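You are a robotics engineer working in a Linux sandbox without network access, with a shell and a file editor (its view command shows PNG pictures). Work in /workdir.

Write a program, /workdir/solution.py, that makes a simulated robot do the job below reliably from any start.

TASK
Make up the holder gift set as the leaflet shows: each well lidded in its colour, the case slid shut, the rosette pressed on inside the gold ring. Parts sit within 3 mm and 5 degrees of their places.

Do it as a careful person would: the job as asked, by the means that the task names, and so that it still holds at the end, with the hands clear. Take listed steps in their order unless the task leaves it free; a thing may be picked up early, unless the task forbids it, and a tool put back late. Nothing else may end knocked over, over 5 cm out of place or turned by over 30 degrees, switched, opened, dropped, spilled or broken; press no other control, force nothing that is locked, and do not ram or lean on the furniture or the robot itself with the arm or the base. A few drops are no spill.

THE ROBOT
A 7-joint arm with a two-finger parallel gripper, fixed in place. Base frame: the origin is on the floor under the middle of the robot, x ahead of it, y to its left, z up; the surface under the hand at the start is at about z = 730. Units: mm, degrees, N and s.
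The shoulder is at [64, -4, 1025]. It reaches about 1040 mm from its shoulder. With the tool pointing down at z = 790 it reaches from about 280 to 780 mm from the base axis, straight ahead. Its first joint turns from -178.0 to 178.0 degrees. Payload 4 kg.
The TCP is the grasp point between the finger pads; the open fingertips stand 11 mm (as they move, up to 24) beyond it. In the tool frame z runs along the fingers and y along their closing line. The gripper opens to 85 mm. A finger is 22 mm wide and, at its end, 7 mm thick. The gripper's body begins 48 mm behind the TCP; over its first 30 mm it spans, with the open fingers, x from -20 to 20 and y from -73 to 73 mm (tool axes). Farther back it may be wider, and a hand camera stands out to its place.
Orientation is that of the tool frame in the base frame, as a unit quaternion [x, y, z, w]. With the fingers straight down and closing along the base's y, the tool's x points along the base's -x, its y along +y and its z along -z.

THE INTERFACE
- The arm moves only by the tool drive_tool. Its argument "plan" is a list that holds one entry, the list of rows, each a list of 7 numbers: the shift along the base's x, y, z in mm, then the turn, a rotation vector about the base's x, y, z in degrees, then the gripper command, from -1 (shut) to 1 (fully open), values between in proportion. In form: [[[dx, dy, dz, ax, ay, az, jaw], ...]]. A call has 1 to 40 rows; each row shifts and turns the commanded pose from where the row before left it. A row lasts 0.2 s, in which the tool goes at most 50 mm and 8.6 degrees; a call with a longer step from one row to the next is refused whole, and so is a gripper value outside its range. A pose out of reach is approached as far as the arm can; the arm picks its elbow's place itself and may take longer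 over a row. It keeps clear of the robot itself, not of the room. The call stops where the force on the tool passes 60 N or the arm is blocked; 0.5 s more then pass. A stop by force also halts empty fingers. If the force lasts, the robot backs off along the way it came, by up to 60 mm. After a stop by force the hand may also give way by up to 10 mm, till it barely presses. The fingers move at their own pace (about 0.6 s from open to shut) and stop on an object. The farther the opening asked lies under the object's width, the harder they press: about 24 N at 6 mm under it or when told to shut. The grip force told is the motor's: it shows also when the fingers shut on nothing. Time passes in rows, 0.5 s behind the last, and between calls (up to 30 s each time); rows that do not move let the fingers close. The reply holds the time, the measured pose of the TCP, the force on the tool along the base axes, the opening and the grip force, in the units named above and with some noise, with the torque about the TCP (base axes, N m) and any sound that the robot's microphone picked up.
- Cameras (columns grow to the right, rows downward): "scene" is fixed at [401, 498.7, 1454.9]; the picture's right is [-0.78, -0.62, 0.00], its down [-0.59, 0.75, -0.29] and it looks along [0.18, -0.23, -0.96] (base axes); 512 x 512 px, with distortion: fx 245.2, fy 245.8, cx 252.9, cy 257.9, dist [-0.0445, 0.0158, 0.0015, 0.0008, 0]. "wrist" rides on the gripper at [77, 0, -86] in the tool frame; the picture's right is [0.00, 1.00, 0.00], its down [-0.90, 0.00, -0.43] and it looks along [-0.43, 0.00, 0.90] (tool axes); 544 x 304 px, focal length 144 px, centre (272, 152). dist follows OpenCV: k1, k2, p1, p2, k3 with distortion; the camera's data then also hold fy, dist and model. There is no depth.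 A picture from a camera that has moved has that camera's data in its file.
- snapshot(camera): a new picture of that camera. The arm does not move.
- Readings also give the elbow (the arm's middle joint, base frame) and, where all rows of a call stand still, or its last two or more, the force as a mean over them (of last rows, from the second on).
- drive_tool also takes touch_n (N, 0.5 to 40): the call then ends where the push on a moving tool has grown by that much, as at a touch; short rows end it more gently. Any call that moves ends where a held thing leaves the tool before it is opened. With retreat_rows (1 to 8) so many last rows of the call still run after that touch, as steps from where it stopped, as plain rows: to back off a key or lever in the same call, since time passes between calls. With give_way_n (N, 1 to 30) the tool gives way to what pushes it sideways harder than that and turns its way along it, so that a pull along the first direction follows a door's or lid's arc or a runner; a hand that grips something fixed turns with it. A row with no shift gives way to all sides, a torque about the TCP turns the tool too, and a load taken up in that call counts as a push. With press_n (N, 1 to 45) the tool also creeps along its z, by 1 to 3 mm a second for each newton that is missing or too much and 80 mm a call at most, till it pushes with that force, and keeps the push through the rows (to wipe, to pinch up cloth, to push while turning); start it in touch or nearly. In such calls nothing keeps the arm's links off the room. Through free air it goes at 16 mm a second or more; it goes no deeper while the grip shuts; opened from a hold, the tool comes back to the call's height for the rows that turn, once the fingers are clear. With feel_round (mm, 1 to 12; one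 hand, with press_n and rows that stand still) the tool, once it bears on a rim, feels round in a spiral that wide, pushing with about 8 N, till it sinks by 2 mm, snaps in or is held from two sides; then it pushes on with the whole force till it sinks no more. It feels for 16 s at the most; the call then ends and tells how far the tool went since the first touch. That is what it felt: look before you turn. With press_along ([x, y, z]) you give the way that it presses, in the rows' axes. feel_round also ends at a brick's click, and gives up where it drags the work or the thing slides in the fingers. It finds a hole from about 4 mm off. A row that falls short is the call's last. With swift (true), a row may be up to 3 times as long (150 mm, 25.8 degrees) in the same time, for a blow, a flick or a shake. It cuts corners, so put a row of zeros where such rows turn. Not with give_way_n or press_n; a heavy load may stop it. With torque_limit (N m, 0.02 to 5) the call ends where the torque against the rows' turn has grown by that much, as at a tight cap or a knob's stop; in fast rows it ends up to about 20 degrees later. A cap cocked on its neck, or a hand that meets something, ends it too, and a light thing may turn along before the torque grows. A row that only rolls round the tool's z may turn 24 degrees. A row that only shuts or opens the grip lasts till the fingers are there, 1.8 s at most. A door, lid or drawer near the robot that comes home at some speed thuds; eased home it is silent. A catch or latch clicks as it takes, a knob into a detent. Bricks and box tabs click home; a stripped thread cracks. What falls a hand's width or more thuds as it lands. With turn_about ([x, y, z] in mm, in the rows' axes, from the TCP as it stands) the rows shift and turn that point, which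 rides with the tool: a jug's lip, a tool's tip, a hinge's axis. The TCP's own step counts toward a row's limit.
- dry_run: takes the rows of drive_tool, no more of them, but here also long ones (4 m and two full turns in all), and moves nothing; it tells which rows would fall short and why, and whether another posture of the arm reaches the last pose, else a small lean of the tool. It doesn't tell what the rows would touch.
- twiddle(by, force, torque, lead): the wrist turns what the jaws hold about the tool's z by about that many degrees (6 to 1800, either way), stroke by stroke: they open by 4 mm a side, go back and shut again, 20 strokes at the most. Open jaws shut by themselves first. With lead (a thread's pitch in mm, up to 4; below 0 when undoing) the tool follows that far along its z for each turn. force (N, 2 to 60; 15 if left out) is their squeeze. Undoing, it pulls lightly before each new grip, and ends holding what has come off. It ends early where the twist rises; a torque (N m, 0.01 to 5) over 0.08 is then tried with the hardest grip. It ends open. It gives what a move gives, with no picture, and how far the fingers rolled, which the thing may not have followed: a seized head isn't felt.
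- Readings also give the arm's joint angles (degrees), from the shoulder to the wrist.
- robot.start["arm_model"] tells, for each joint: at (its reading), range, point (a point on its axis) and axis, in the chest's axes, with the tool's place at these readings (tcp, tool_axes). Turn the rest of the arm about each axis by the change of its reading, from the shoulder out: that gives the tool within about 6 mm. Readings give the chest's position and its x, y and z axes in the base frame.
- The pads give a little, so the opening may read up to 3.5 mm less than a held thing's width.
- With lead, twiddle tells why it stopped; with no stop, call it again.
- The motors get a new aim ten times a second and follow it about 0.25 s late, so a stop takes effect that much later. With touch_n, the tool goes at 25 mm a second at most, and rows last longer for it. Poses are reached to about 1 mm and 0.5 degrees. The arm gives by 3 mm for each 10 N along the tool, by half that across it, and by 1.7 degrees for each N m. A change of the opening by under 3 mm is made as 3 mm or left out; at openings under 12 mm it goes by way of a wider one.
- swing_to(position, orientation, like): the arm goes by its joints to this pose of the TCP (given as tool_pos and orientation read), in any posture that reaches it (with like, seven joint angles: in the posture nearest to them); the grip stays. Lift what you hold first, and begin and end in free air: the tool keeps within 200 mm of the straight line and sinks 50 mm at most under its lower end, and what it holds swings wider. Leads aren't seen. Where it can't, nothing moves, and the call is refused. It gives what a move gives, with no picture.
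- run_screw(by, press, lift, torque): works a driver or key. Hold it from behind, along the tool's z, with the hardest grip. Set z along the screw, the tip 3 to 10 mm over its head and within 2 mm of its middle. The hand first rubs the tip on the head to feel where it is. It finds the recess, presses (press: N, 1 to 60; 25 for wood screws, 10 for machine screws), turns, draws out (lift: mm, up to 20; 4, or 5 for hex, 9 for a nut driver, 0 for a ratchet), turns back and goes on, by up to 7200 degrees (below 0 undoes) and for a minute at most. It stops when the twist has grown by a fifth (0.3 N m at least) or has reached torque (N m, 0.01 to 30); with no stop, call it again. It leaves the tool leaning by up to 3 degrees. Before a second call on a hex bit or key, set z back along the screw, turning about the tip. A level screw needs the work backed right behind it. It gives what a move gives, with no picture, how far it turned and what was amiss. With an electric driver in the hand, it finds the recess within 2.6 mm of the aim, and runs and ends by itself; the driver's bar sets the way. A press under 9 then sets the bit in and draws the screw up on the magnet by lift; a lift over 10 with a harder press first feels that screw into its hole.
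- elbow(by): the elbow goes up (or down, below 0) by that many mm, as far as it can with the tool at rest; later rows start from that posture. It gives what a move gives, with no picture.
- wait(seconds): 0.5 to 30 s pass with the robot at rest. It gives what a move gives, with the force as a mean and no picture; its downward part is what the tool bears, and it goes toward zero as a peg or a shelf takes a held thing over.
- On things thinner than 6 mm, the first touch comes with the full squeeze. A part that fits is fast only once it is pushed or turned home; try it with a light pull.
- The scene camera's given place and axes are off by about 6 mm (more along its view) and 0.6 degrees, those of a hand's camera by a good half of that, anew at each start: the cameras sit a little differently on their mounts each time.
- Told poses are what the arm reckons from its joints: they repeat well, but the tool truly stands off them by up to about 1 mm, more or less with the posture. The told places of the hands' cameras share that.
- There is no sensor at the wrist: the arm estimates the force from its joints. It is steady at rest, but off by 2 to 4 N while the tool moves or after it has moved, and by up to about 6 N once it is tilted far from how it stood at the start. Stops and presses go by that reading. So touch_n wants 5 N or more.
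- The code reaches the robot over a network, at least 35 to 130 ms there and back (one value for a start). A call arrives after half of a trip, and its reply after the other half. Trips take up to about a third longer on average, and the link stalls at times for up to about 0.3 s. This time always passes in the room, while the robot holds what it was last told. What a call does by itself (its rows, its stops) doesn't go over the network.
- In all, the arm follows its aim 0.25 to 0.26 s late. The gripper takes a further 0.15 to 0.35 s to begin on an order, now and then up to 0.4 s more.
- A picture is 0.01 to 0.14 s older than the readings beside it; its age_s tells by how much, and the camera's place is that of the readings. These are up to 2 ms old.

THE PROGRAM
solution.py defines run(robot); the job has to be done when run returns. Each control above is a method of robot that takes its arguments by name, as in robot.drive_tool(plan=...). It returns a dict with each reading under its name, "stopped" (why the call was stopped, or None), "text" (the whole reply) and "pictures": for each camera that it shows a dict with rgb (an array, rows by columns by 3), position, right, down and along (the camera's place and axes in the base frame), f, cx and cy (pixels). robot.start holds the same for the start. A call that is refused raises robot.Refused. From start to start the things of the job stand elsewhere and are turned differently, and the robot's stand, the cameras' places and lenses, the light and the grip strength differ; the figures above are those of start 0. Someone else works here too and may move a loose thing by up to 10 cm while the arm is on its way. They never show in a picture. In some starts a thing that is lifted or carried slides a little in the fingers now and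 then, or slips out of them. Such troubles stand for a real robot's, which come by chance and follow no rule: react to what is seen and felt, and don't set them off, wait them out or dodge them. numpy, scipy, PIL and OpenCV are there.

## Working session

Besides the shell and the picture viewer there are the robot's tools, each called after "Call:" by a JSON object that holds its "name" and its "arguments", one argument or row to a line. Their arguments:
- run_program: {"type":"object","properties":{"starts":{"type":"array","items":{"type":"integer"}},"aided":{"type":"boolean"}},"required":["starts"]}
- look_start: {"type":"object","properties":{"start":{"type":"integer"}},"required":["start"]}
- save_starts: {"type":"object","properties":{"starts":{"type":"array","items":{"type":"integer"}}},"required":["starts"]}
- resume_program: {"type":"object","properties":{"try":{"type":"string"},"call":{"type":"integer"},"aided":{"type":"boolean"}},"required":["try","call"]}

Start 0 reads:
t: 0.0
tool_pos: [347.8, 300.5, 1046.0]
orientation: [0.0, 1.0, 0.001, 0.0]
wrist_force: [0.0, 0.0, 0.0]
moment: [0.0, 0.0, 0.0]
gripper_width: 85.3
grasp_force: 0.0
joint angles: [45.6, 15.3, -0.5, 88.6, 0.1, 76.1, 133.9]
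elbow: [141.0, 75.0, 1431.1]
chest position: [0.1, -0.1, 1024.8]
chest axes: [[1.0, 0.0, 0.0], [0.0, 1.0, 0.0], [0.0, 0.0, 1.0]]
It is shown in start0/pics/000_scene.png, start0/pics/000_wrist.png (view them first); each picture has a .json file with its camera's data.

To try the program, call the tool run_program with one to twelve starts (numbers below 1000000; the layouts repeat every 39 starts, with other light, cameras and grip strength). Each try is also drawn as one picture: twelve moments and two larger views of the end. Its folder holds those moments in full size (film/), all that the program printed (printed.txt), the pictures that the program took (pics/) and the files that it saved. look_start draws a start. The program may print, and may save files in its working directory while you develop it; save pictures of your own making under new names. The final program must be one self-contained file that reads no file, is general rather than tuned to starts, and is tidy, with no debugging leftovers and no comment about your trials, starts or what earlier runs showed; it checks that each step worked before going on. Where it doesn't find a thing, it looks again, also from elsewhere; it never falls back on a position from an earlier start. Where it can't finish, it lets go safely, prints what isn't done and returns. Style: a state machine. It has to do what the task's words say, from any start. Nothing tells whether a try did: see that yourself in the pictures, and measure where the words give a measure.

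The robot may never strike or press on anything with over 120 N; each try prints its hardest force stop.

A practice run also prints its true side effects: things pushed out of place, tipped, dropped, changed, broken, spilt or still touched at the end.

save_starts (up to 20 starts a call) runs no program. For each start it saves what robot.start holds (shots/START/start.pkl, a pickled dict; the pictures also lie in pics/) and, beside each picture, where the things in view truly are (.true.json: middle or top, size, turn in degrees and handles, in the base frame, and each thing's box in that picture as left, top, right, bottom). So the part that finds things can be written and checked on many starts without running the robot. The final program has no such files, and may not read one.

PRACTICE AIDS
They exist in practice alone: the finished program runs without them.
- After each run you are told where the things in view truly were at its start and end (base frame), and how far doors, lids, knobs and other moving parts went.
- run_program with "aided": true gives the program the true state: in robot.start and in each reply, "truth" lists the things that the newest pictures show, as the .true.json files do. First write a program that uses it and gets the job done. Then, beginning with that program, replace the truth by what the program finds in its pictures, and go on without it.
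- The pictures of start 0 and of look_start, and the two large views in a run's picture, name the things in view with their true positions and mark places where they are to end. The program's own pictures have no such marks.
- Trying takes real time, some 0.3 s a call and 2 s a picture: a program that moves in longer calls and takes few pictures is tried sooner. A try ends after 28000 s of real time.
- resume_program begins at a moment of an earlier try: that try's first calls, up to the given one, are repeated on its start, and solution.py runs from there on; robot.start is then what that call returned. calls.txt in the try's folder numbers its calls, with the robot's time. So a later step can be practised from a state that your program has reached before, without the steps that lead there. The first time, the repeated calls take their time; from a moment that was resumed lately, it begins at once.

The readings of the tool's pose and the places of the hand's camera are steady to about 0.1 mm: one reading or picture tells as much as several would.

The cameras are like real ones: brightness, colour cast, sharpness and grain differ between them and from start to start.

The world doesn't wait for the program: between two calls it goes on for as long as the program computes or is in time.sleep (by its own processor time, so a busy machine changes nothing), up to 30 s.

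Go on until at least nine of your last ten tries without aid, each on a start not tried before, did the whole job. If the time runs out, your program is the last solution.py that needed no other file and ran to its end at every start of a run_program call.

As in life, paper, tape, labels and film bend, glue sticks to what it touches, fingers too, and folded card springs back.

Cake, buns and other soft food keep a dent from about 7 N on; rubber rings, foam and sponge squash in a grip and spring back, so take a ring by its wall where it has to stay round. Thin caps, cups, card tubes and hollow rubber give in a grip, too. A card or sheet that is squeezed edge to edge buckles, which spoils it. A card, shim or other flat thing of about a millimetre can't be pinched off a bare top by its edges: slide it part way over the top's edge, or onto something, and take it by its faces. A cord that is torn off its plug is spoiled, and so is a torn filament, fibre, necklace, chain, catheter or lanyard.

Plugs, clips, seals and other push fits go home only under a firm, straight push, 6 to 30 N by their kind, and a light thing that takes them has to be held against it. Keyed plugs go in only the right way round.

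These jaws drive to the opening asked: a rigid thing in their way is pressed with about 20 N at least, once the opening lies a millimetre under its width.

```bash
cd /workdir; ls -laR . | head -50; cat start0/pics/*.json; nproc; free -g; python3 -c "import cv2, numpy, scipy, sys; print(cv2.__version__, numpy.__version__, scipy.__version__, sys.version)"
```

```text
.:
total 16
drwxr-xr-x  4 agent agent 4096 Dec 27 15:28 .
drwxr-xr-x 22 root  root  4096 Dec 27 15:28 ..
drwxr-xr-x  2 agent agent 4096 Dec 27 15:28 pics
drwxr-xr-x  3 agent agent 4096 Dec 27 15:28 start0

./pics:
total 8
drwxr-xr-x 2 agent agent 4096 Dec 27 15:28 .
drwxr-xr-x 4 agent agent 4096 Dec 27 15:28 ..

./start0:
total 12
drwxr-xr-x 3 agent agent 4096 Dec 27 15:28 .
drwxr-xr-x 4 agent agent 4096 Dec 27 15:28 ..
drwxr-xr-x 2 agent agent 4096 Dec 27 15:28 pics

./start0/pics:
total 652
drwxr-xr-x 2 agent agent   4096 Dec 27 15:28 .
drwxr-xr-x 3 agent agent   4096 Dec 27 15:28 ..
-rw-r--r-- 1 agent agent    275 Jan  1  1970 000_scene.json
-rw-r--r-- 1 agent agent 358899 Jan  1  1970 000_scene.png
-rw-r--r-- 1 agent agent    193 Jan  1  1970 000_wrist.json
-rw-r--r-- 1 agent agent 287437 Jan  1  1970 000_wrist.png
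{"position": [401.0, 498.7, 1454.9], "right": [-0.7847, -0.6198, 0.0], "down": [-0.5933, 0.7512, -0.2892], "along": [0.1793, -0.2269, -0.9573], "f": 245.2, "cx": 252.9, "cy": 257.9, "fy": 245.8, "dist": [-0.0445, 0.0158, 0.0015, 0.0008, 0], "model": "radial", "age_s": 0.039}{"position": [270.5, 300.3, 1134.0], "right": [0.0001, 1.0, 0.0007], "down": [0.9031, -0.0003, 0.4293], "along": [0.4293, 0.0006, -0.9031], "f": 143.6, "cx": 272.0, "cy": 152.0, "age_s": 0.046}2
               total        used        free      shared  buff/cache   available
Mem:               3           0           3           0           0           3
Swap:              0           0           0
4.12.0 2.3.5 1.16.1 3.13.15 (main, Aug  5 2026, 12:25:43) [GCC 15.3.0]
```

View /workdir/start0/pics/000_scene.png

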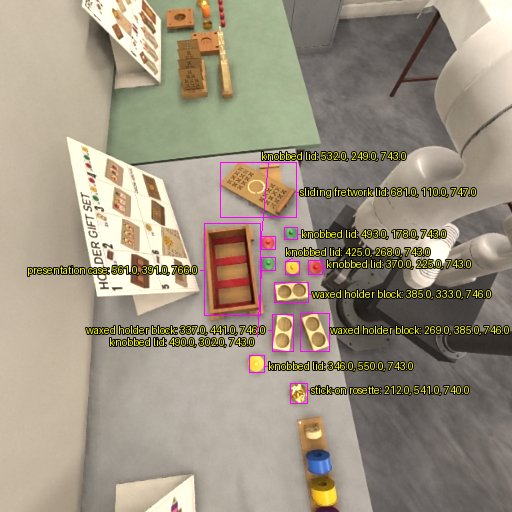

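View /workdir/start0/pics/000_wrist.png

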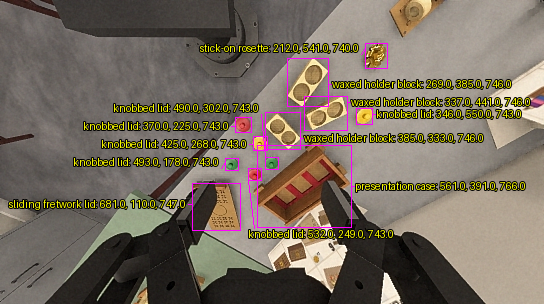

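Call:
{"name": "save_starts", "arguments": {
  "starts": [0,1,2,3,4,5,6,7,8,9,10,11,12,13,14,15,16,17,18,19]
}}

```text
shots/0: start.pkl, pics/000_scene.true.json, pics/000_wrist.true.json
shots/1: start.pkl, pics/000_scene.true.json, pics/000_wrist.true.json
shots/2: start.pkl, pics/000_scene.true.json, pics/000_wrist.true.json
shots/3: start.pkl, pics/000_scene.true.json, pics/000_wrist.true.json
shots/4: start.pkl, pics/000_scene.true.json, pics/000_wrist.true.json
shots/5: start.pkl, pics/000_scene.true.json, pics/000_wrist.true.json
shots/6: start.pkl, pics/000_scene.true.json, pics/000_wrist.true.json
shots/7: start.pkl, pics/000_scene.true.json, pics/000_wrist.true.json
shots/8: start.pkl, pics/000_scene.true.json, pics/000_wrist.true.json
shots/9: start.pkl, pics/000_scene.true.json, pics/000_wrist.true.json
shots/10: start.pkl, pics/000_scene.true.json, pics/000_wrist.true.json
shots/11: start.pkl, pics/000_scene.true.json, pics/000_wrist.true.json
shots/12: start.pkl, pics/000_scene.true.json, pics/000_wrist.true.json
shots/13: start.pkl, pics/000_scene.true.json, pics/000_wrist.true.json
shots/14: start.pkl, pics/000_scene.true.json, pics/000_wrist.true.json
shots/15: start.pkl, pics/000_scene.true.json, pics/000_wrist.true.json
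shots/16: start.pkl, pics/000_scene.true.json, pics/000_wrist.true.json
shots/17: start.pkl, pics/000_scene.true.json, pics/000_wrist.true.json
shots/18: start.pkl, pics/000_scene.true.json, pics/000_wrist.true.json
shots/19: start.pkl, pics/000_scene.true.json, pics/000_wrist.true.json
```

Call:
{"name": "look_start", "arguments": {
  "start": 1
}}

```text
t: 0.0
tool_pos: [507.2, -82.5, 1061.8]
orientation: [0.001, 1.0, 0.0, -0.001]
wrist_force: [0.0, 0.0, 0.0]
moment: [0.0, 0.0, 0.0]
gripper_width: 85.1
grasp_force: 0.0
joint angles: [10.4, 21.3, 31.4, 79.6, -11.0, 82.2, -159.2]
elbow: [214.9, 21.7, 1416.1]
chest position: [0.1, -0.1, 1024.5]
chest axes: [[1.0, 0.0, 0.0], [0.0, 1.0, 0.0], [0.0, 0.0, 1.0]]
pictures: runs/002_start1/pics/000_scene.png, runs/002_start1/pics/000_wrist.png
```

```bash
cd /workdir; ls -R shots/0 runs; cat shots/0/pics/000_scene.true.json; echo; python3 -c "
import pickle
d=pickle.load(open('shots/0/start.pkl','rb'))
for k,v in d.items():
    if k=='pictures':
        for c,p in v.items(): print(c,{a:(b if a!='rgb' else b.shape) for a,b in p.items()})
    else: print(k,v)
"
```

```text
runs:
002_start1

runs/002_start1:
pics

runs/002_start1/pics:
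000_scene.json
000_scene.png
000_wrist.json
000_wrist.png

shots/0:
pics
start.pkl

shots/0/pics:
000_scene.json
000_scene.png
000_scene.true.json
000_wrist.json
000_wrist.png
000_wrist.true.json
{"time_s": 0.0, "things": [{"name": "waxed holder block", "centre": [269.0, 385.0, 746.0], "size": [92.0, 45.0, 33.0], "yaw": 146.0, "tilt": 0, "foot_top_z": [730.0, 763.0], "box": [300, 313, 329, 351]}, {"name": "waxed holder block", "centre": [337.0, 441.0, 746.0], "size": [92.0, 45.0, 33.0], "yaw": -63.0, "tilt": 0, "foot_top_z": [730.0, 763.0], "box": [272, 314, 293, 351]}, {"name": "waxed holder block", "centre": [385.0, 333.0, 746.0], "size": [92.0, 45.0, 33.0], "yaw": 45.0, "tilt": 0, "foot_top_z": [730.0, 763.0], "box": [274, 282, 308, 302]}, {"name": "knobbed lid", "centre": [370.0, 225.0, 743.0], "size": [42.0, 42.0, 26.0], "yaw": -47.0, "tilt": 0, "foot_top_z": [730.0, 755.0], "box": [308, 260, 322, 274]}, {"name": "knobbed lid", "centre": [425.0, 268.0, 743.0], "size": [42.0, 42.0, 26.0], "yaw": -69.0, "tilt": 0, "foot_top_z": [730.0, 755.0], "box": [285, 261, 299, 274]}, {"name": "knobbed lid", "centre": [493.0, 178.0, 743.0], "size": [42.0, 42.0, 26.0], "yaw": -51.0, "tilt": 0, "foot_top_z": [730.0, 755.0], "box": [284, 227, 297, 239]}, {"name": "knobbed lid", "centre": [346.0, 550.0, 743.0], "size": [42.0, 42.0, 26.0], "yaw": 76.0, "tilt": 0, "foot_top_z": [730.0, 755.0], "box": [249, 355, 264, 372]}, {"name": "knobbed lid", "centre": [490.0, 302.0, 743.0], "size": [42.0, 42.0, 26.0], "yaw": 153.0, "tilt": 0, "foot_top_z": [730.0, 755.0], "box": [261, 257, 275, 270]}, {"name": "knobbed lid", "centre": [532.0, 249.0, 743.0], "size": [42.0, 42.0, 26.0], "yaw": -58.0, "tilt": 0, "foot_top_z": [730.0, 755.0], "box": [261, 236, 275, 249]}, {"name": "sliding fretwork lid",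 "centre": [681.0, 110.0, 747.0], "size": [234.0, 119.0, 20.0], "yaw": -176.0, "tilt": 4, "foot_top_z": [730.0, 765.0], "box": [220, 162, 296, 217]}, {"name": "stick-on rosette", "centre": [212.0, 541.0, 740.0], "size": [44.0, 44.0, 21.0], "yaw": 119.0, "tilt": 0, "foot_top_z": [730.0, 751.0], "box": [290, 383, 307, 403]}, {"name": "presentation case", "centre": [561.0, 391.0, 766.0], "size": [244.0, 130.0, 73.0], "yaw": -45.0, "tilt": 0, "foot_top_z": [730.0, 803.0], "box": [204, 223, 260, 315]}]}
stopped None
text t: 0.0
tool_pos: [347.8, 300.5, 1046.0]
orientation: [0.0, 1.0, 0.001, 0.0]
wrist_force: [0.0, 0.0, 0.0]
moment: [0.0, 0.0, 0.0]
gripper_width: 85.3
grasp_force: 0.0
joint angles: [45.6, 15.3, -0.5, 88.6, 0.1, 76.1, 133.9]
elbow: [141.0, 75.0, 1431.1]
chest position: [0.1, -0.1, 1024.8]
chest axes: [[1.0, 0.0, 0.0], [0.0, 1.0, 0.0], [0.0, 0.0, 1.0]]
t 0.0
tool_pos [347.8, 300.5, 1046.0]
orientation [0.0, 1.0, 0.001, 0.0]
wrist_force [0.0, 0.0, 0.0]
moment [0.0, 0.0, 0.0]
gripper_width 85.3
grasp_force 0.0
joint angles [45.6, 15.3, -0.5, 88.6, 0.1, 76.1, 133.9]
elbow [141.0, 75.0, 1431.1]
chest position [0.1, -0.1, 1024.8]
chest axes [[1.0, 0.0, 0.0], [0.0, 1.0, 0.0], [0.0, 0.0, 1.0]]
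scene {'position': array([ 401. ,  498.7, 1454.9]), 'right': array([-0.7847, -0.6198,  0.    ]), 'down': array([-0.5933,  0.7512, -0.2892]), 'along': array([ 0.1793, -0.2269, -0.9573]), 'f': 245.2, 'cx': 252.9, 'cy': 257.9, 'fy': 245.8, 'dist': array([-0.0445,  0.0158,  0.0015,  0.0008,  0.    ]), 'model': 'radial', 'age_s': 0.039, 'rgb': (512, 512, 3)}
wrist {'position': array([ 270.5,  300.3, 1134. ]), 'right': array([1.e-04, 1.e+00, 7.e-04]), 'down': array([ 9.031e-01, -3.000e-04,  4.293e-01]), 'along': array([ 4.293e-01,  6.000e-04, -9.031e-01]), 'f': 143.6, 'cx': 272.0, 'cy': 152.0, 'age_s': 0.046, 'rgb': (304, 544, 3)}
arm_model {'at': [45.62, 15.26, -0.48, 88.59, 0.05, 76.12, 133.91], 'range': [[-175.0, 175.0], [-126.0, 126.0], [-175.0, 175.0], [2.0, 145.0], [-175.0, 175.0], [-117.0, 117.0], [-175.0, 175.0]], 'point': [[60.0, 0.0, -128.4], [63.8, -3.8, 0.0], [107.1, 31.4, 203.0], [141.3, 75.3, 405.9], [277.0, 225.6, 356.1], [348.1, 299.9, 330.7], [347.9, 300.2, 163.2]], 'axis': [[0.0, 0.0, 1.0], [-0.7147, 0.6995, 0.0], [-0.1841, -0.1881, -0.9647], [-0.7203, 0.6937, 0.0022], [-0.6731, -0.6997, 0.2394], [-0.7204, 0.6935, 0.0014], [0.0006, -0.0013, 1.0]], 'slides': [False, False, False, False, False, False, False], 'tcp': [347.8, 300.4, 21.2], 'tool_axes': [[-1.0, 0.0001, 0.0006], [0.0001, 1.0, 0.0014], [-0.0006, 0.0013, -1.0]]}
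```

Call:
{"name": "save_starts", "arguments": {
  "starts": [20,21,22,23,24,25,26,27,28,29,30,31,32,33,34,35,36,37,38,39]
}}

```text
shots/20: start.pkl, pics/000_scene.true.json, pics/000_wrist.true.json
shots/21: start.pkl, pics/000_scene.true.json, pics/000_wrist.true.json
shots/22: start.pkl, pics/000_scene.true.json, pics/000_wrist.true.json
shots/23: start.pkl, pics/000_scene.true.json, pics/000_wrist.true.json
shots/24: start.pkl, pics/000_scene.true.json, pics/000_wrist.true.json
shots/25: start.pkl, pics/000_scene.true.json, pics/000_wrist.true.json
shots/26: start.pkl, pics/000_scene.true.json, pics/000_wrist.true.json
shots/27: start.pkl, pics/000_scene.true.json, pics/000_wrist.true.json
shots/28: start.pkl, pics/000_scene.true.json, pics/000_wrist.true.json
shots/29: start.pkl, pics/000_scene.true.json, pics/000_wrist.true.json
shots/30: start.pkl, pics/000_scene.true.json, pics/000_wrist.true.json
shots/31: start.pkl, pics/000_scene.true.json, pics/000_wrist.true.json
shots/32: start.pkl, pics/000_scene.true.json, pics/000_wrist.true.json
shots/33: start.pkl, pics/000_scene.true.json, pics/000_wrist.true.json
shots/34: start.pkl, pics/000_scene.true.json, pics/000_wrist.true.json
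shots/35: start.pkl, pics/000_scene.true.json, pics/000_wrist.true.json
shots/36: start.pkl, pics/000_scene.true.json, pics/000_wrist.true.json
shots/37: start.pkl, pics/000_scene.true.json, pics/000_wrist.true.json
shots/38: start.pkl, pics/000_scene.true.json, pics/000_wrist.true.json
shots/39: start.pkl, pics/000_scene.true.json, pics/000_wrist.true.json
```

View /workdir/runs/002_start1/pics/000_scene.png

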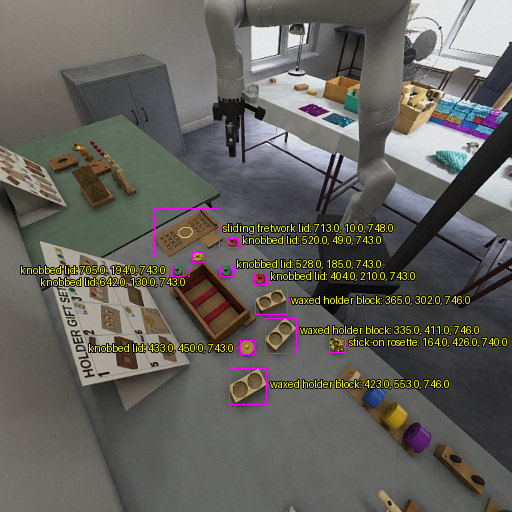

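```bash
cd /workdir; mkdir -p view; cat > mont.py <<'E'
import pickle, numpy as np, cv2, json
def load(s): return pickle.load(open(f'shots/{s}/start.pkl','rb'))
for k in range(0,40,8):
    ims=[load(s)['pictures']['scene']['rgb'] for s in range(k,k+8)]
    ims=[cv2.resize(i,(512,512)) for i in ims]
    M=np.vstack([np.hstack(ims[:4]),np.hstack(ims[4:])])
    cv2.imwrite(f'view/scene{k}.png',M[...,::-1])
for s in range(40):
    d=load(s)
    t=json.load(open(f'shots/{s}/pics/000_scene.true.json'))['things']
    p=d['pictures']['scene']; w=d['pictures']['wrist']
    print(s,d['tool_pos'],d['orientation'],p['position'],p['f'],p['rgb'].shape,w['f'],w['rgb'].shape,w.get('dist'), len(t))
    for th in t:
        if th['name'] in('presentation case','sliding fretwork lid','stick-on rosette'): print('    ',th['name'],th['centre'],th['size'],th['yaw'],th['tilt'],th['foot_top_z'])
E
python3 mont.py
```

```text
0 [347.8, 300.5, 1046.0] [0.0, 1.0, 0.001, 0.0] [ 401.   498.7 1454.9] 245.2 (512, 512, 3) 143.6 (304, 544, 3) None 12
     sliding fretwork lid [681.0, 110.0, 747.0] [234.0, 119.0, 20.0] -176.0 4 [730.0, 765.0]
     stick-on rosette [212.0, 541.0, 740.0] [44.0, 44.0, 21.0] 119.0 0 [730.0, 751.0]
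     presentation case [561.0, 391.0, 766.0] [244.0, 130.0, 73.0] -45.0 0 [730.0, 803.0]
1 [507.2, -82.5, 1061.8] [0.001, 1.0, 0.0, -0.001] [ 400.2  646.6 1456.8] 233.6 (512, 512, 3) 143.6 (304, 544, 3) None 11
     sliding fretwork lid [713.0, 10.0, 748.0] [234.0, 119.0, 20.0] -136.0 6 [730.0, 767.0]
     stick-on rosette [164.0, 426.0, 740.0] [44.0, 44.0, 21.0] -107.0 0 [730.0, 751.0]
2 [359.9, 285.5, 1092.0] [-0.001, 1.0, 0.0, -0.001] [  52.   647.2 1456.7] 238.1 (512, 512, 3) 143.6 (304, 544, 3) None 12
     sliding fretwork lid [685.0, -18.0, 748.0] [234.0, 119.0, 20.0] 93.0 8 [730.0, 767.0]
     stick-on rosette [324.0, 579.0, 740.0] [44.0, 44.0, 21.0] 131.0 0 [730.0, 751.0]
     presentation case [490.0, 320.0, 766.0] [244.0, 130.0, 73.0] -45.0 0 [730.0, 803.0]
3 [440.8, 317.4, 1055.5] [-0.001, 1.0, 0.0, 0.0] [ 221.7 -495.6 1457.1] 277.9 (512, 512, 3) 143.6 (304, 544, 3) None 12
     sliding fretwork lid [783.0, 109.0, 749.0] [234.0, 119.0, 20.0] 82.0 5 [730.0, 769.0]
     stick-on rosette [380.0, 652.0, 740.0] [44.0, 44.0, 21.0] -43.0 0 [730.0, 751.0]
     presentation case [596.0, 426.0, 766.0] [244.0, 130.0, 73.0] -45.0 0 [730.0, 803.0]
4 [104.5, 448.1, 1055.9] [0.0, 1.0, 0.0, 0.0] [ 401.4 -495.3 1457.3] 226.2 (512, 512, 3) 143.6 (304, 544, 3) None 15
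     sliding fretwork lid [626.0, -68.0, 753.0] [234.0, 119.0, 20.0] 137.0 5 [733.0, 773.0]
     stick-on rosette [361.0, 513.0, 740.0] [44.0, 44.0, 21.0] 78.0 0 [730.0, 751.0]
5 [478.2, -77.7, 1057.7] [0.0, 1.0, 0.0, 0.0] [  52.7  497.  1296.2] 202.4 (512, 512, 3) 143.6 (304, 544, 3) None 11
     sliding fretwork lid [721.0, -60.0, 750.0] [234.0, 119.0, 20.0] -159.0 5 [730.0, 769.0]
     stick-on rosette [320.0, 280.0, 740.0] [44.0, 44.0, 21.0] -68.0 0 [730.0, 751.0]
6 [428.3, 168.5, 1015.8] [0.001, 1.0, 0.0, 0.001] [ 222.6  498.1 1455.6] 219.7 (512, 512, 3) 143.6 (304, 544, 3) None 12
     sliding fretwork lid [730.0, 108.0, 752.0] [234.0, 119.0, 20.0] -13.0 6 [730.0, 774.0]
     stick-on rosette [296.0, 374.0, 740.0] [44.0, 44.0, 21.0] -124.0 0 [730.0, 751.0]
     presentation case [596.0, 426.0, 766.0] [244.0, 130.0, 73.0] -45.0 0 [730.0, 803.0]
7 [536.5, 146.7, 1068.1] [0.0, 1.0, 0.0, 0.001] [ 223.4  498.4 1297. ] 211.1 (512, 512, 3) 143.6 (304, 544, 3) None 13
     sliding fretwork lid [744.0, -60.0, 752.0] [234.0, 119.0, 20.0] -51.0 0 [742.0, 762.0]
     stick-on rosette [538.0, 561.0, 740.0] [44.0, 44.0, 21.0] 142.0 0 [730.0, 751.0]
     presentation case [596.0, 285.0, 766.0] [244.0, 130.0, 73.0] -45.0 0 [730.0, 803.0]
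8 [458.7, 31.4, 1078.5] [0.0, 1.0, 0.0, 0.0] [ 223.6  499.  1456.9] 200.6 (512, 512, 3) 143.6 (304, 544, 3) None 11
     sliding fretwork lid [705.0, 64.0, 743.0] [234.0, 119.0, 20.0] 38.0 1 [730.0, 756.0]
     stick-on rosette [393.0, 484.0, 740.0] [44.0, 44.0, 21.0] 42.0 0 [730.0, 751.0]
9 [351.3, 295.8, 1083.6] [0.001, 1.0, 0.001, -0.002] [ 401.   498.4 1456. ] 243.2 (512, 512, 3) 143.6 (304, 544, 3) None 12
     sliding fretwork lid [775.0, 66.0, 748.0] [234.0, 119.0, 20.0] -153.0 4 [730.0, 766.0]
     stick-on rosette [335.0, 577.0, 740.0] [44.0, 44.0, 21.0] 135.0 0 [730.0, 751.0]
     presentation case [561.0, 391.0, 766.0] [244.0, 130.0, 73.0] -45.0 0 [730.0, 803.0]
10 [384.6, 186.3, 1094.6] [0.0, 1.0, 0.001, 0.0] [ 220.8 -496.2 1457.2] 218.1 (512, 512, 3) 143.6 (304, 544, 3) None 12
     sliding fretwork lid [645.0, -42.0, 752.0] [234.0, 119.0, 20.0] 129.0 0 [742.0, 762.0]
     stick-on rosette [348.0, 368.0, 740.0] [44.0, 44.0, 21.0] -146.0 0 [730.0, 751.0]
     presentation case [561.0, 320.0, 766.0] [244.0, 130.0, 73.0] -45.0 0 [730.0, 803.0]
11 [425.2, 175.2, 1074.3] [0.001, 1.0, 0.0, 0.0] [  53.2 -495.6 1458.6] 259.2 (512, 512, 3) 143.6 (304, 544, 3) None 12
     sliding fretwork lid [807.0, -57.0, 747.0] [234.0, 119.0, 20.0] -12.0 7 [730.0, 764.0]
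     stick-on rosette [418.0, 429.0, 740.0] [44.0, 44.0, 21.0] 100.0 0 [730.0, 751.0]
     presentation case [631.0, 250.0, 766.0] [244.0, 130.0, 73.0] -45.0 0 [730.0, 803.0]
12 [196.6, 370.2, 1079.7] [0.0, 1.0, 0.0, 0.0] [  52.4  648.3 1456.4] 264.8 (512, 512, 3) 143.6 (304, 544, 3) None 12
     sliding fretwork lid [620.0, 144.0, 748.0] [234.0, 119.0, 20.0] 50.0 5 [730.0, 765.0]
     stick-on rosette [361.0, 623.0, 740.0] [44.0, 44.0, 21.0] -101.0 0 [730.0, 751.0]
13 [257.5, 381.8, 1066.2] [0.0, 1.0, 0.001, 0.0] [ 399.1  648.6 1455.9] 202.2 (512, 512, 3) 143.6 (304, 544, 3) None 14
     sliding fretwork lid [612.0, 33.0, 752.0] [234.0, 119.0, 20.0] -45.0 0 [742.0, 762.0]
     stick-on rosette [335.0, 498.0, 740.0] [44.0, 44.0, 21.0] -45.0 0 [730.0, 751.0]
     presentation case [525.0, 356.0, 766.0] [244.0, 130.0, 73.0] -45.0 0 [730.0, 803.0]
14 [151.0, 434.7, 1015.9] [0.001, 1.0, 0.0, 0.0] [ 400.6 -495.9 1456.3] 241.5 (512, 512, 3) 143.6 (304, 544, 3) None 16
     sliding fretwork lid [718.0, -3.0, 752.0] [234.0, 119.0, 20.0] -45.0 0 [742.0, 762.0]
     stick-on rosette [282.0, 413.0, 740.0] [44.0, 44.0, 21.0] -132.0 0 [730.0, 751.0]
15 [146.1, 346.6, 1088.7] [0.0, 1.0, 0.0, 0.0] [ 222.2 -495.2 1299.1] 223.7 (512, 512, 3) 143.6 (304, 544, 3) None 15
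     sliding fretwork lid [726.0, -93.0, 753.0] [234.0, 119.0, 20.0] -50.0 6 [730.0, 777.0]
     stick-on rosette [385.0, 510.0, 740.0] [44.0, 44.0, 21.0] -108.0 0 [730.0, 751.0]
16 [458.7, 35.6, 1077.0] [0.0, 1.0, 0.0, 0.0] [  53.1  498.2 1457. ] 267.9 (512, 512, 3) 143.6 (304, 544, 3) None 12
     sliding fretwork lid [648.0, -3.0, 752.0] [234.0, 119.0, 20.0] -45.0 0 [742.0, 762.0]
     stick-on rosette [354.0, 341.0, 740.0] [44.0, 44.0, 21.0] 130.0 0 [730.0, 751.0]
     presentation case [561.0, 320.0, 766.0] [244.0, 130.0, 73.0] -45.0 0 [730.0, 803.0]
17 [457.5, -47.1, 1056.9] [0.001, 1.0, 0.0, 0.001] [ 221.3 -645.3 1297.2] 274.7 (512, 512, 3) 143.6 (304, 544, 3) None 11
     sliding fretwork lid [718.0, -73.0, 752.0] [234.0, 119.0, 20.0] -45.0 0 [742.0, 762.0]
     stick-on rosette [408.0, 381.0, 740.0] [44.0, 44.0, 21.0] -133.0 0 [730.0, 751.0]
18 [286.5, 359.8, 1031.4] [0.0, 1.0, 0.001, 0.0] [ 221.8 -495.5 1458.3] 261.1 (512, 512, 3) 143.6 (304, 544, 3) None 16
     sliding fretwork lid [757.0, 55.0, 747.0] [234.0, 119.0, 20.0] 64.0 3 [730.0, 764.0]
     stick-on rosette [342.0, 581.0, 740.0] [44.0, 44.0, 21.0] -25.0 0 [730.0, 751.0]
     presentation case [631.0, 320.0, 766.0] [244.0, 130.0, 73.0] -45.0 0 [730.0, 803.0]
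19 [540.3, -59.5, 988.4] [0.0, 1.0, 0.0, 0.001] [  51.9 -644.7 1460.2] 223.8 (512, 512, 3) 143.6 (304, 544, 3) None 12
     sliding fretwork lid [683.0, -38.0, 752.0] [234.0, 119.0, 20.0] -45.0 0 [742.0, 762.0]
     stick-on rosette [557.0, 545.0, 740.0] [44.0, 44.0, 21.0] 22.0 0 [730.0, 751.0]
     presentation case [596.0, 285.0, 766.0] [244.0, 130.0, 73.0] -45.0 0 [730.0, 803.0]
20 [280.7, 364.2, 1081.3] [0.0, 1.0, 0.001, 0.0] [ 400.3  646.5 1296.7] 221.5 (512, 512, 3) 143.6 (304, 544, 3) None 13
     sliding fretwork lid [593.0, 18.0, 743.0] [234.0, 119.0, 20.0] 45.0 2 [730.0, 757.0]
     stick-on rosette [331.0, 576.0, 740.0] [44.0, 44.0, 21.0] -62.0 0 [730.0, 751.0]
     presentation case [490.0, 320.0, 766.0] [244.0, 130.0, 73.0] -45.0 0 [730.0, 803.0]
21 [368.3, 392.5, 998.7] [0.0, 1.0, 0.0, 0.0] [ 401.8 -645.1 1457.8] 229.9 (512, 512, 3) 143.6 (304, 544, 3) None 16
     sliding fretwork lid [700.0, -155.0, 751.0] [234.0, 119.0, 20.0] -35.0 5 [730.0, 772.0]
     stick-on rosette [348.0, 419.0, 740.0] [44.0, 44.0, 21.0] 14.0 0 [730.0, 751.0]
     presentation case [561.0, 250.0, 766.0] [244.0, 130.0, 73.0] -45.0 0 [730.0, 803.0]
22 [394.7, 235.8, 1087.2] [0.001, 1.0, 0.0, -0.001] [ 221.6 -644.8 1459.3] 224.2 (512, 512, 3) 143.6 (304, 544, 3) None 12
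     sliding fretwork lid [756.0, -10.0, 748.0] [234.0, 119.0, 20.0] 150.0 4 [730.0, 767.0]
     stick-on rosette [201.0, 521.0, 740.0] [44.0, 44.0, 21.0] 164.0 0 [730.0, 751.0]
     presentation case [561.0, 391.0, 766.0] [244.0, 130.0, 73.0] -45.0 0 [730.0, 803.0]
23 [466.6, 226.4, 1037.9] [0.0, 1.0, 0.0, 0.0] [ 400.8  646.8 1295.7] 200.2 (512, 512, 3) 143.6 (304, 544, 3) None 12
     sliding fretwork lid [666.0, 4.0, 752.0] [234.0, 119.0, 20.0] -45.0 0 [742.0, 762.0]
     stick-on rosette [396.0, 618.0, 740.0] [44.0, 44.0, 21.0] 33.0 0 [730.0, 751.0]
     presentation case [561.0, 391.0, 766.0] [244.0, 130.0, 73.0] -45.0 0 [730.0, 803.0]
24 [135.4, 439.2, 1041.2] [0.0, 1.0, 0.0, 0.0] [ 400.1 -495.2 1297.2] 258.8 (512, 512, 3) 143.6 (304, 544, 3) None 14
     sliding fretwork lid [711.0, 151.0, 749.0] [234.0, 119.0, 20.0] -118.0 6 [730.0, 768.0]
     stick-on rosette [373.0, 705.0, 740.0] [44.0, 44.0, 21.0] -169.0 0 [730.0, 751.0]
25 [506.5, 69.0, 1045.4] [0.001, 1.0, 0.0, 0.001] [  54.2  648.1 1296.9] 236.5 (512, 512, 3) 143.6 (304, 544, 3) None 12
     sliding fretwork lid [750.0, 18.0, 747.0] [234.0, 119.0, 20.0] 109.0 7 [730.0, 765.0]
     stick-on rosette [281.0, 240.0, 740.0] [44.0, 44.0, 21.0] 37.0 0 [730.0, 751.0]
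     presentation case [561.0, 320.0, 766.0] [244.0, 130.0, 73.0] -45.0 0 [730.0, 803.0]
26 [459.3, 290.2, 1068.3] [0.0, 1.0, 0.0, 0.0] [  53.8  498.3 1456.4] 242.9 (512, 512, 3) 143.6 (304, 544, 3) None 13
     sliding fretwork lid [648.0, -3.0, 752.0] [234.0, 119.0, 20.0] -45.0 0 [742.0, 762.0]
     stick-on rosette [406.0, 425.0, 740.0] [44.0, 44.0, 21.0] -26.0 0 [730.0, 751.0]
     presentation case [561.0, 320.0, 766.0] [244.0, 130.0, 73.0] -45.0 0 [730.0, 803.0]
27 [460.0, 9.7, 1090.2] [0.001, 1.0, 0.0, 0.001] [  53.2  498.5 1456.8] 253.9 (512, 512, 3) 143.6 (304, 544, 3) None 11
     sliding fretwork lid [743.0, 44.0, 750.0] [234.0, 119.0, 20.0] 132.0 9 [730.0, 769.0]
     stick-on rosette [475.0, 679.0, 740.0] [44.0, 44.0, 21.0] 81.0 0 [730.0, 751.0]
28 [264.8, 325.9, 1080.2] [-0.001, 1.0, 0.001, 0.001] [ 222.3 -496.2 1457.7] 223.1 (512, 512, 3) 143.6 (304, 544, 3) None 15
     sliding fretwork lid [648.0, -73.0, 752.0] [234.0, 119.0, 20.0] -45.0 0 [742.0, 762.0]
     stick-on rosette [314.0, 549.0, 740.0] [44.0, 44.0, 21.0] -126.0 0 [730.0, 751.0]
     presentation case [561.0, 250.0, 766.0] [244.0, 130.0, 73.0] -45.0 0 [730.0, 803.0]
29 [444.3, -108.4, 1037.8] [0.0, 1.0, 0.0, -0.001] [ 222.2  497.9 1456.5] 236.5 (512, 512, 3) 143.6 (304, 544, 3) None 11
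     sliding fretwork lid [863.0, 32.0, 747.0] [234.0, 119.0, 20.0] 139.0 7 [730.0, 764.0]
     stick-on rosette [478.0, 499.0, 740.0] [44.0, 44.0, 21.0] 19.0 0 [730.0, 751.0]
30 [171.7, 426.1, 1013.3] [0.0, 1.0, 0.0, 0.0] [ 400.  -645.  1458.4] 241.0 (512, 512, 3) 143.6 (304, 544, 3) None 15
     sliding fretwork lid [679.0, -63.0, 748.0] [234.0, 119.0, 20.0] -115.0 4 [731.0, 765.0]
     stick-on rosette [387.0, 433.0, 740.0] [44.0, 44.0, 21.0] 47.0 0 [730.0, 751.0]
31 [121.0, 443.1, 997.3] [0.0, 1.0, -0.001, 0.0] [ 400.9 -495.2 1297.3] 276.9 (512, 512, 3) 143.6 (304, 544, 3) None 16
     sliding fretwork lid [727.0, 39.0, 748.0] [234.0, 119.0, 20.0] 26.0 6 [730.0, 767.0]
     stick-on rosette [457.0, 592.0, 740.0] [44.0, 44.0, 21.0] -167.0 0 [730.0, 751.0]
32 [319.1, 275.2, 1017.6] [-0.001, 1.0, 0.0, 0.0] [ 400.5  648.2 1455.9] 209.1 (512, 512, 3) 143.6 (304, 544, 3) None 13
     sliding fretwork lid [713.0, 15.0, 753.0] [234.0, 119.0, 20.0] 141.0 5 [733.0, 774.0]
     stick-on rosette [338.0, 545.0, 740.0] [44.0, 44.0, 21.0] -26.0 0 [730.0, 751.0]
     presentation case [561.0, 391.0, 766.0] [244.0, 130.0, 73.0] -45.0 0 [730.0, 803.0]
33 [509.8, 151.8, 1018.7] [0.0, 1.0, 0.0, 0.0] [ 400.3  497.4 1296.3] 191.2 (512, 512, 3) 143.6 (304, 544, 3) None 13
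     sliding fretwork lid [713.0, -131.0, 752.0] [234.0, 119.0, 20.0] -31.0 0 [742.0, 762.0]
     stick-on rosette [512.0, 394.0, 740.0] [44.0, 44.0, 21.0] -111.0 0 [730.0, 751.0]
     presentation case [596.0, 214.0, 766.0] [244.0, 130.0, 73.0] -45.0 0 [730.0, 803.0]
34 [217.0, 417.4, 1088.7] [0.0, 1.0, 0.0, 0.0] [ 399.9  497.1 1455.4] 220.0 (512, 512, 3) 143.6 (304, 544, 3) None 16
     sliding fretwork lid [857.0, -72.0, 749.0] [234.0, 119.0, 20.0] 85.0 9 [730.0, 768.0]
     stick-on rosette [584.0, 526.0, 740.0] [44.0, 44.0, 21.0] -172.0 0 [730.0, 751.0]
35 [316.0, 333.8, 1081.5] [0.0, 1.0, 0.0, -0.001] [ 220.4  647.8 1455.1] 231.9 (512, 512, 3) 143.6 (304, 544, 3) None 14
     sliding fretwork lid [818.0, -34.0, 751.0] [234.0, 119.0, 20.0] -5.0 5 [730.0, 771.0]
     stick-on rosette [531.0, 535.0, 740.0] [44.0, 44.0, 21.0] -35.0 0 [730.0, 751.0]
36 [140.8, 437.4, 1044.4] [-0.001, 1.0, 0.0, 0.001] [ 400.9 -645.3 1458.2] 248.9 (512, 512, 3) 143.6 (304, 544, 3) None 16
     sliding fretwork lid [780.0, 137.0, 747.0] [234.0, 119.0, 20.0] -40.0 4 [730.0, 764.0]
     stick-on rosette [582.0, 683.0, 740.0] [44.0, 44.0, 21.0] 78.0 0 [730.0, 751.0]
37 [73.3, 369.2, 1079.4] [0.0, 1.0, 0.0, 0.0] [  51.9  647.3 1455.7] 249.3 (512, 512, 3) 143.6 (304, 544, 3) None 15
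     sliding fretwork lid [794.0, 10.0, 749.0] [234.0, 119.0, 20.0] 152.0 9 [730.0, 768.0]
     stick-on rosette [431.0, 501.0, 740.0] [44.0, 44.0, 21.0] -17.0 0 [730.0, 751.0]
38 [457.8, 43.2, 1061.9] [0.0, 1.0, 0.0, 0.0] [ 222.7 -496.2 1457.9] 220.7 (512, 512, 3) 143.6 (304, 544, 3) None 12
     sliding fretwork lid [664.0, -107.0, 752.0] [234.0, 119.0, 20.0] -25.0 0 [742.0, 762.0]
     stick-on rosette [397.0, 435.0, 740.0] [44.0, 44.0, 21.0] 175.0 0 [730.0, 751.0]
     presentation case [561.0, 250.0, 766.0] [244.0, 130.0, 73.0] -45.0 0 [730.0, 803.0]
39 [121.9, 442.9, 1035.8] [0.0, 1.0, 0.0, 0.0] [ 399.   498.4 1454.9] 239.5 (512, 512, 3) 143.6 (304, 544, 3) None 16
     sliding fretwork lid [681.0, 110.0, 747.0] [234.0, 119.0, 20.0] -176.0 4 [730.0, 765.0]
     stick-on rosette [212.0, 541.0, 740.0] [44.0, 44.0, 21.0] 119.0 0 [730.0, 751.0]
```

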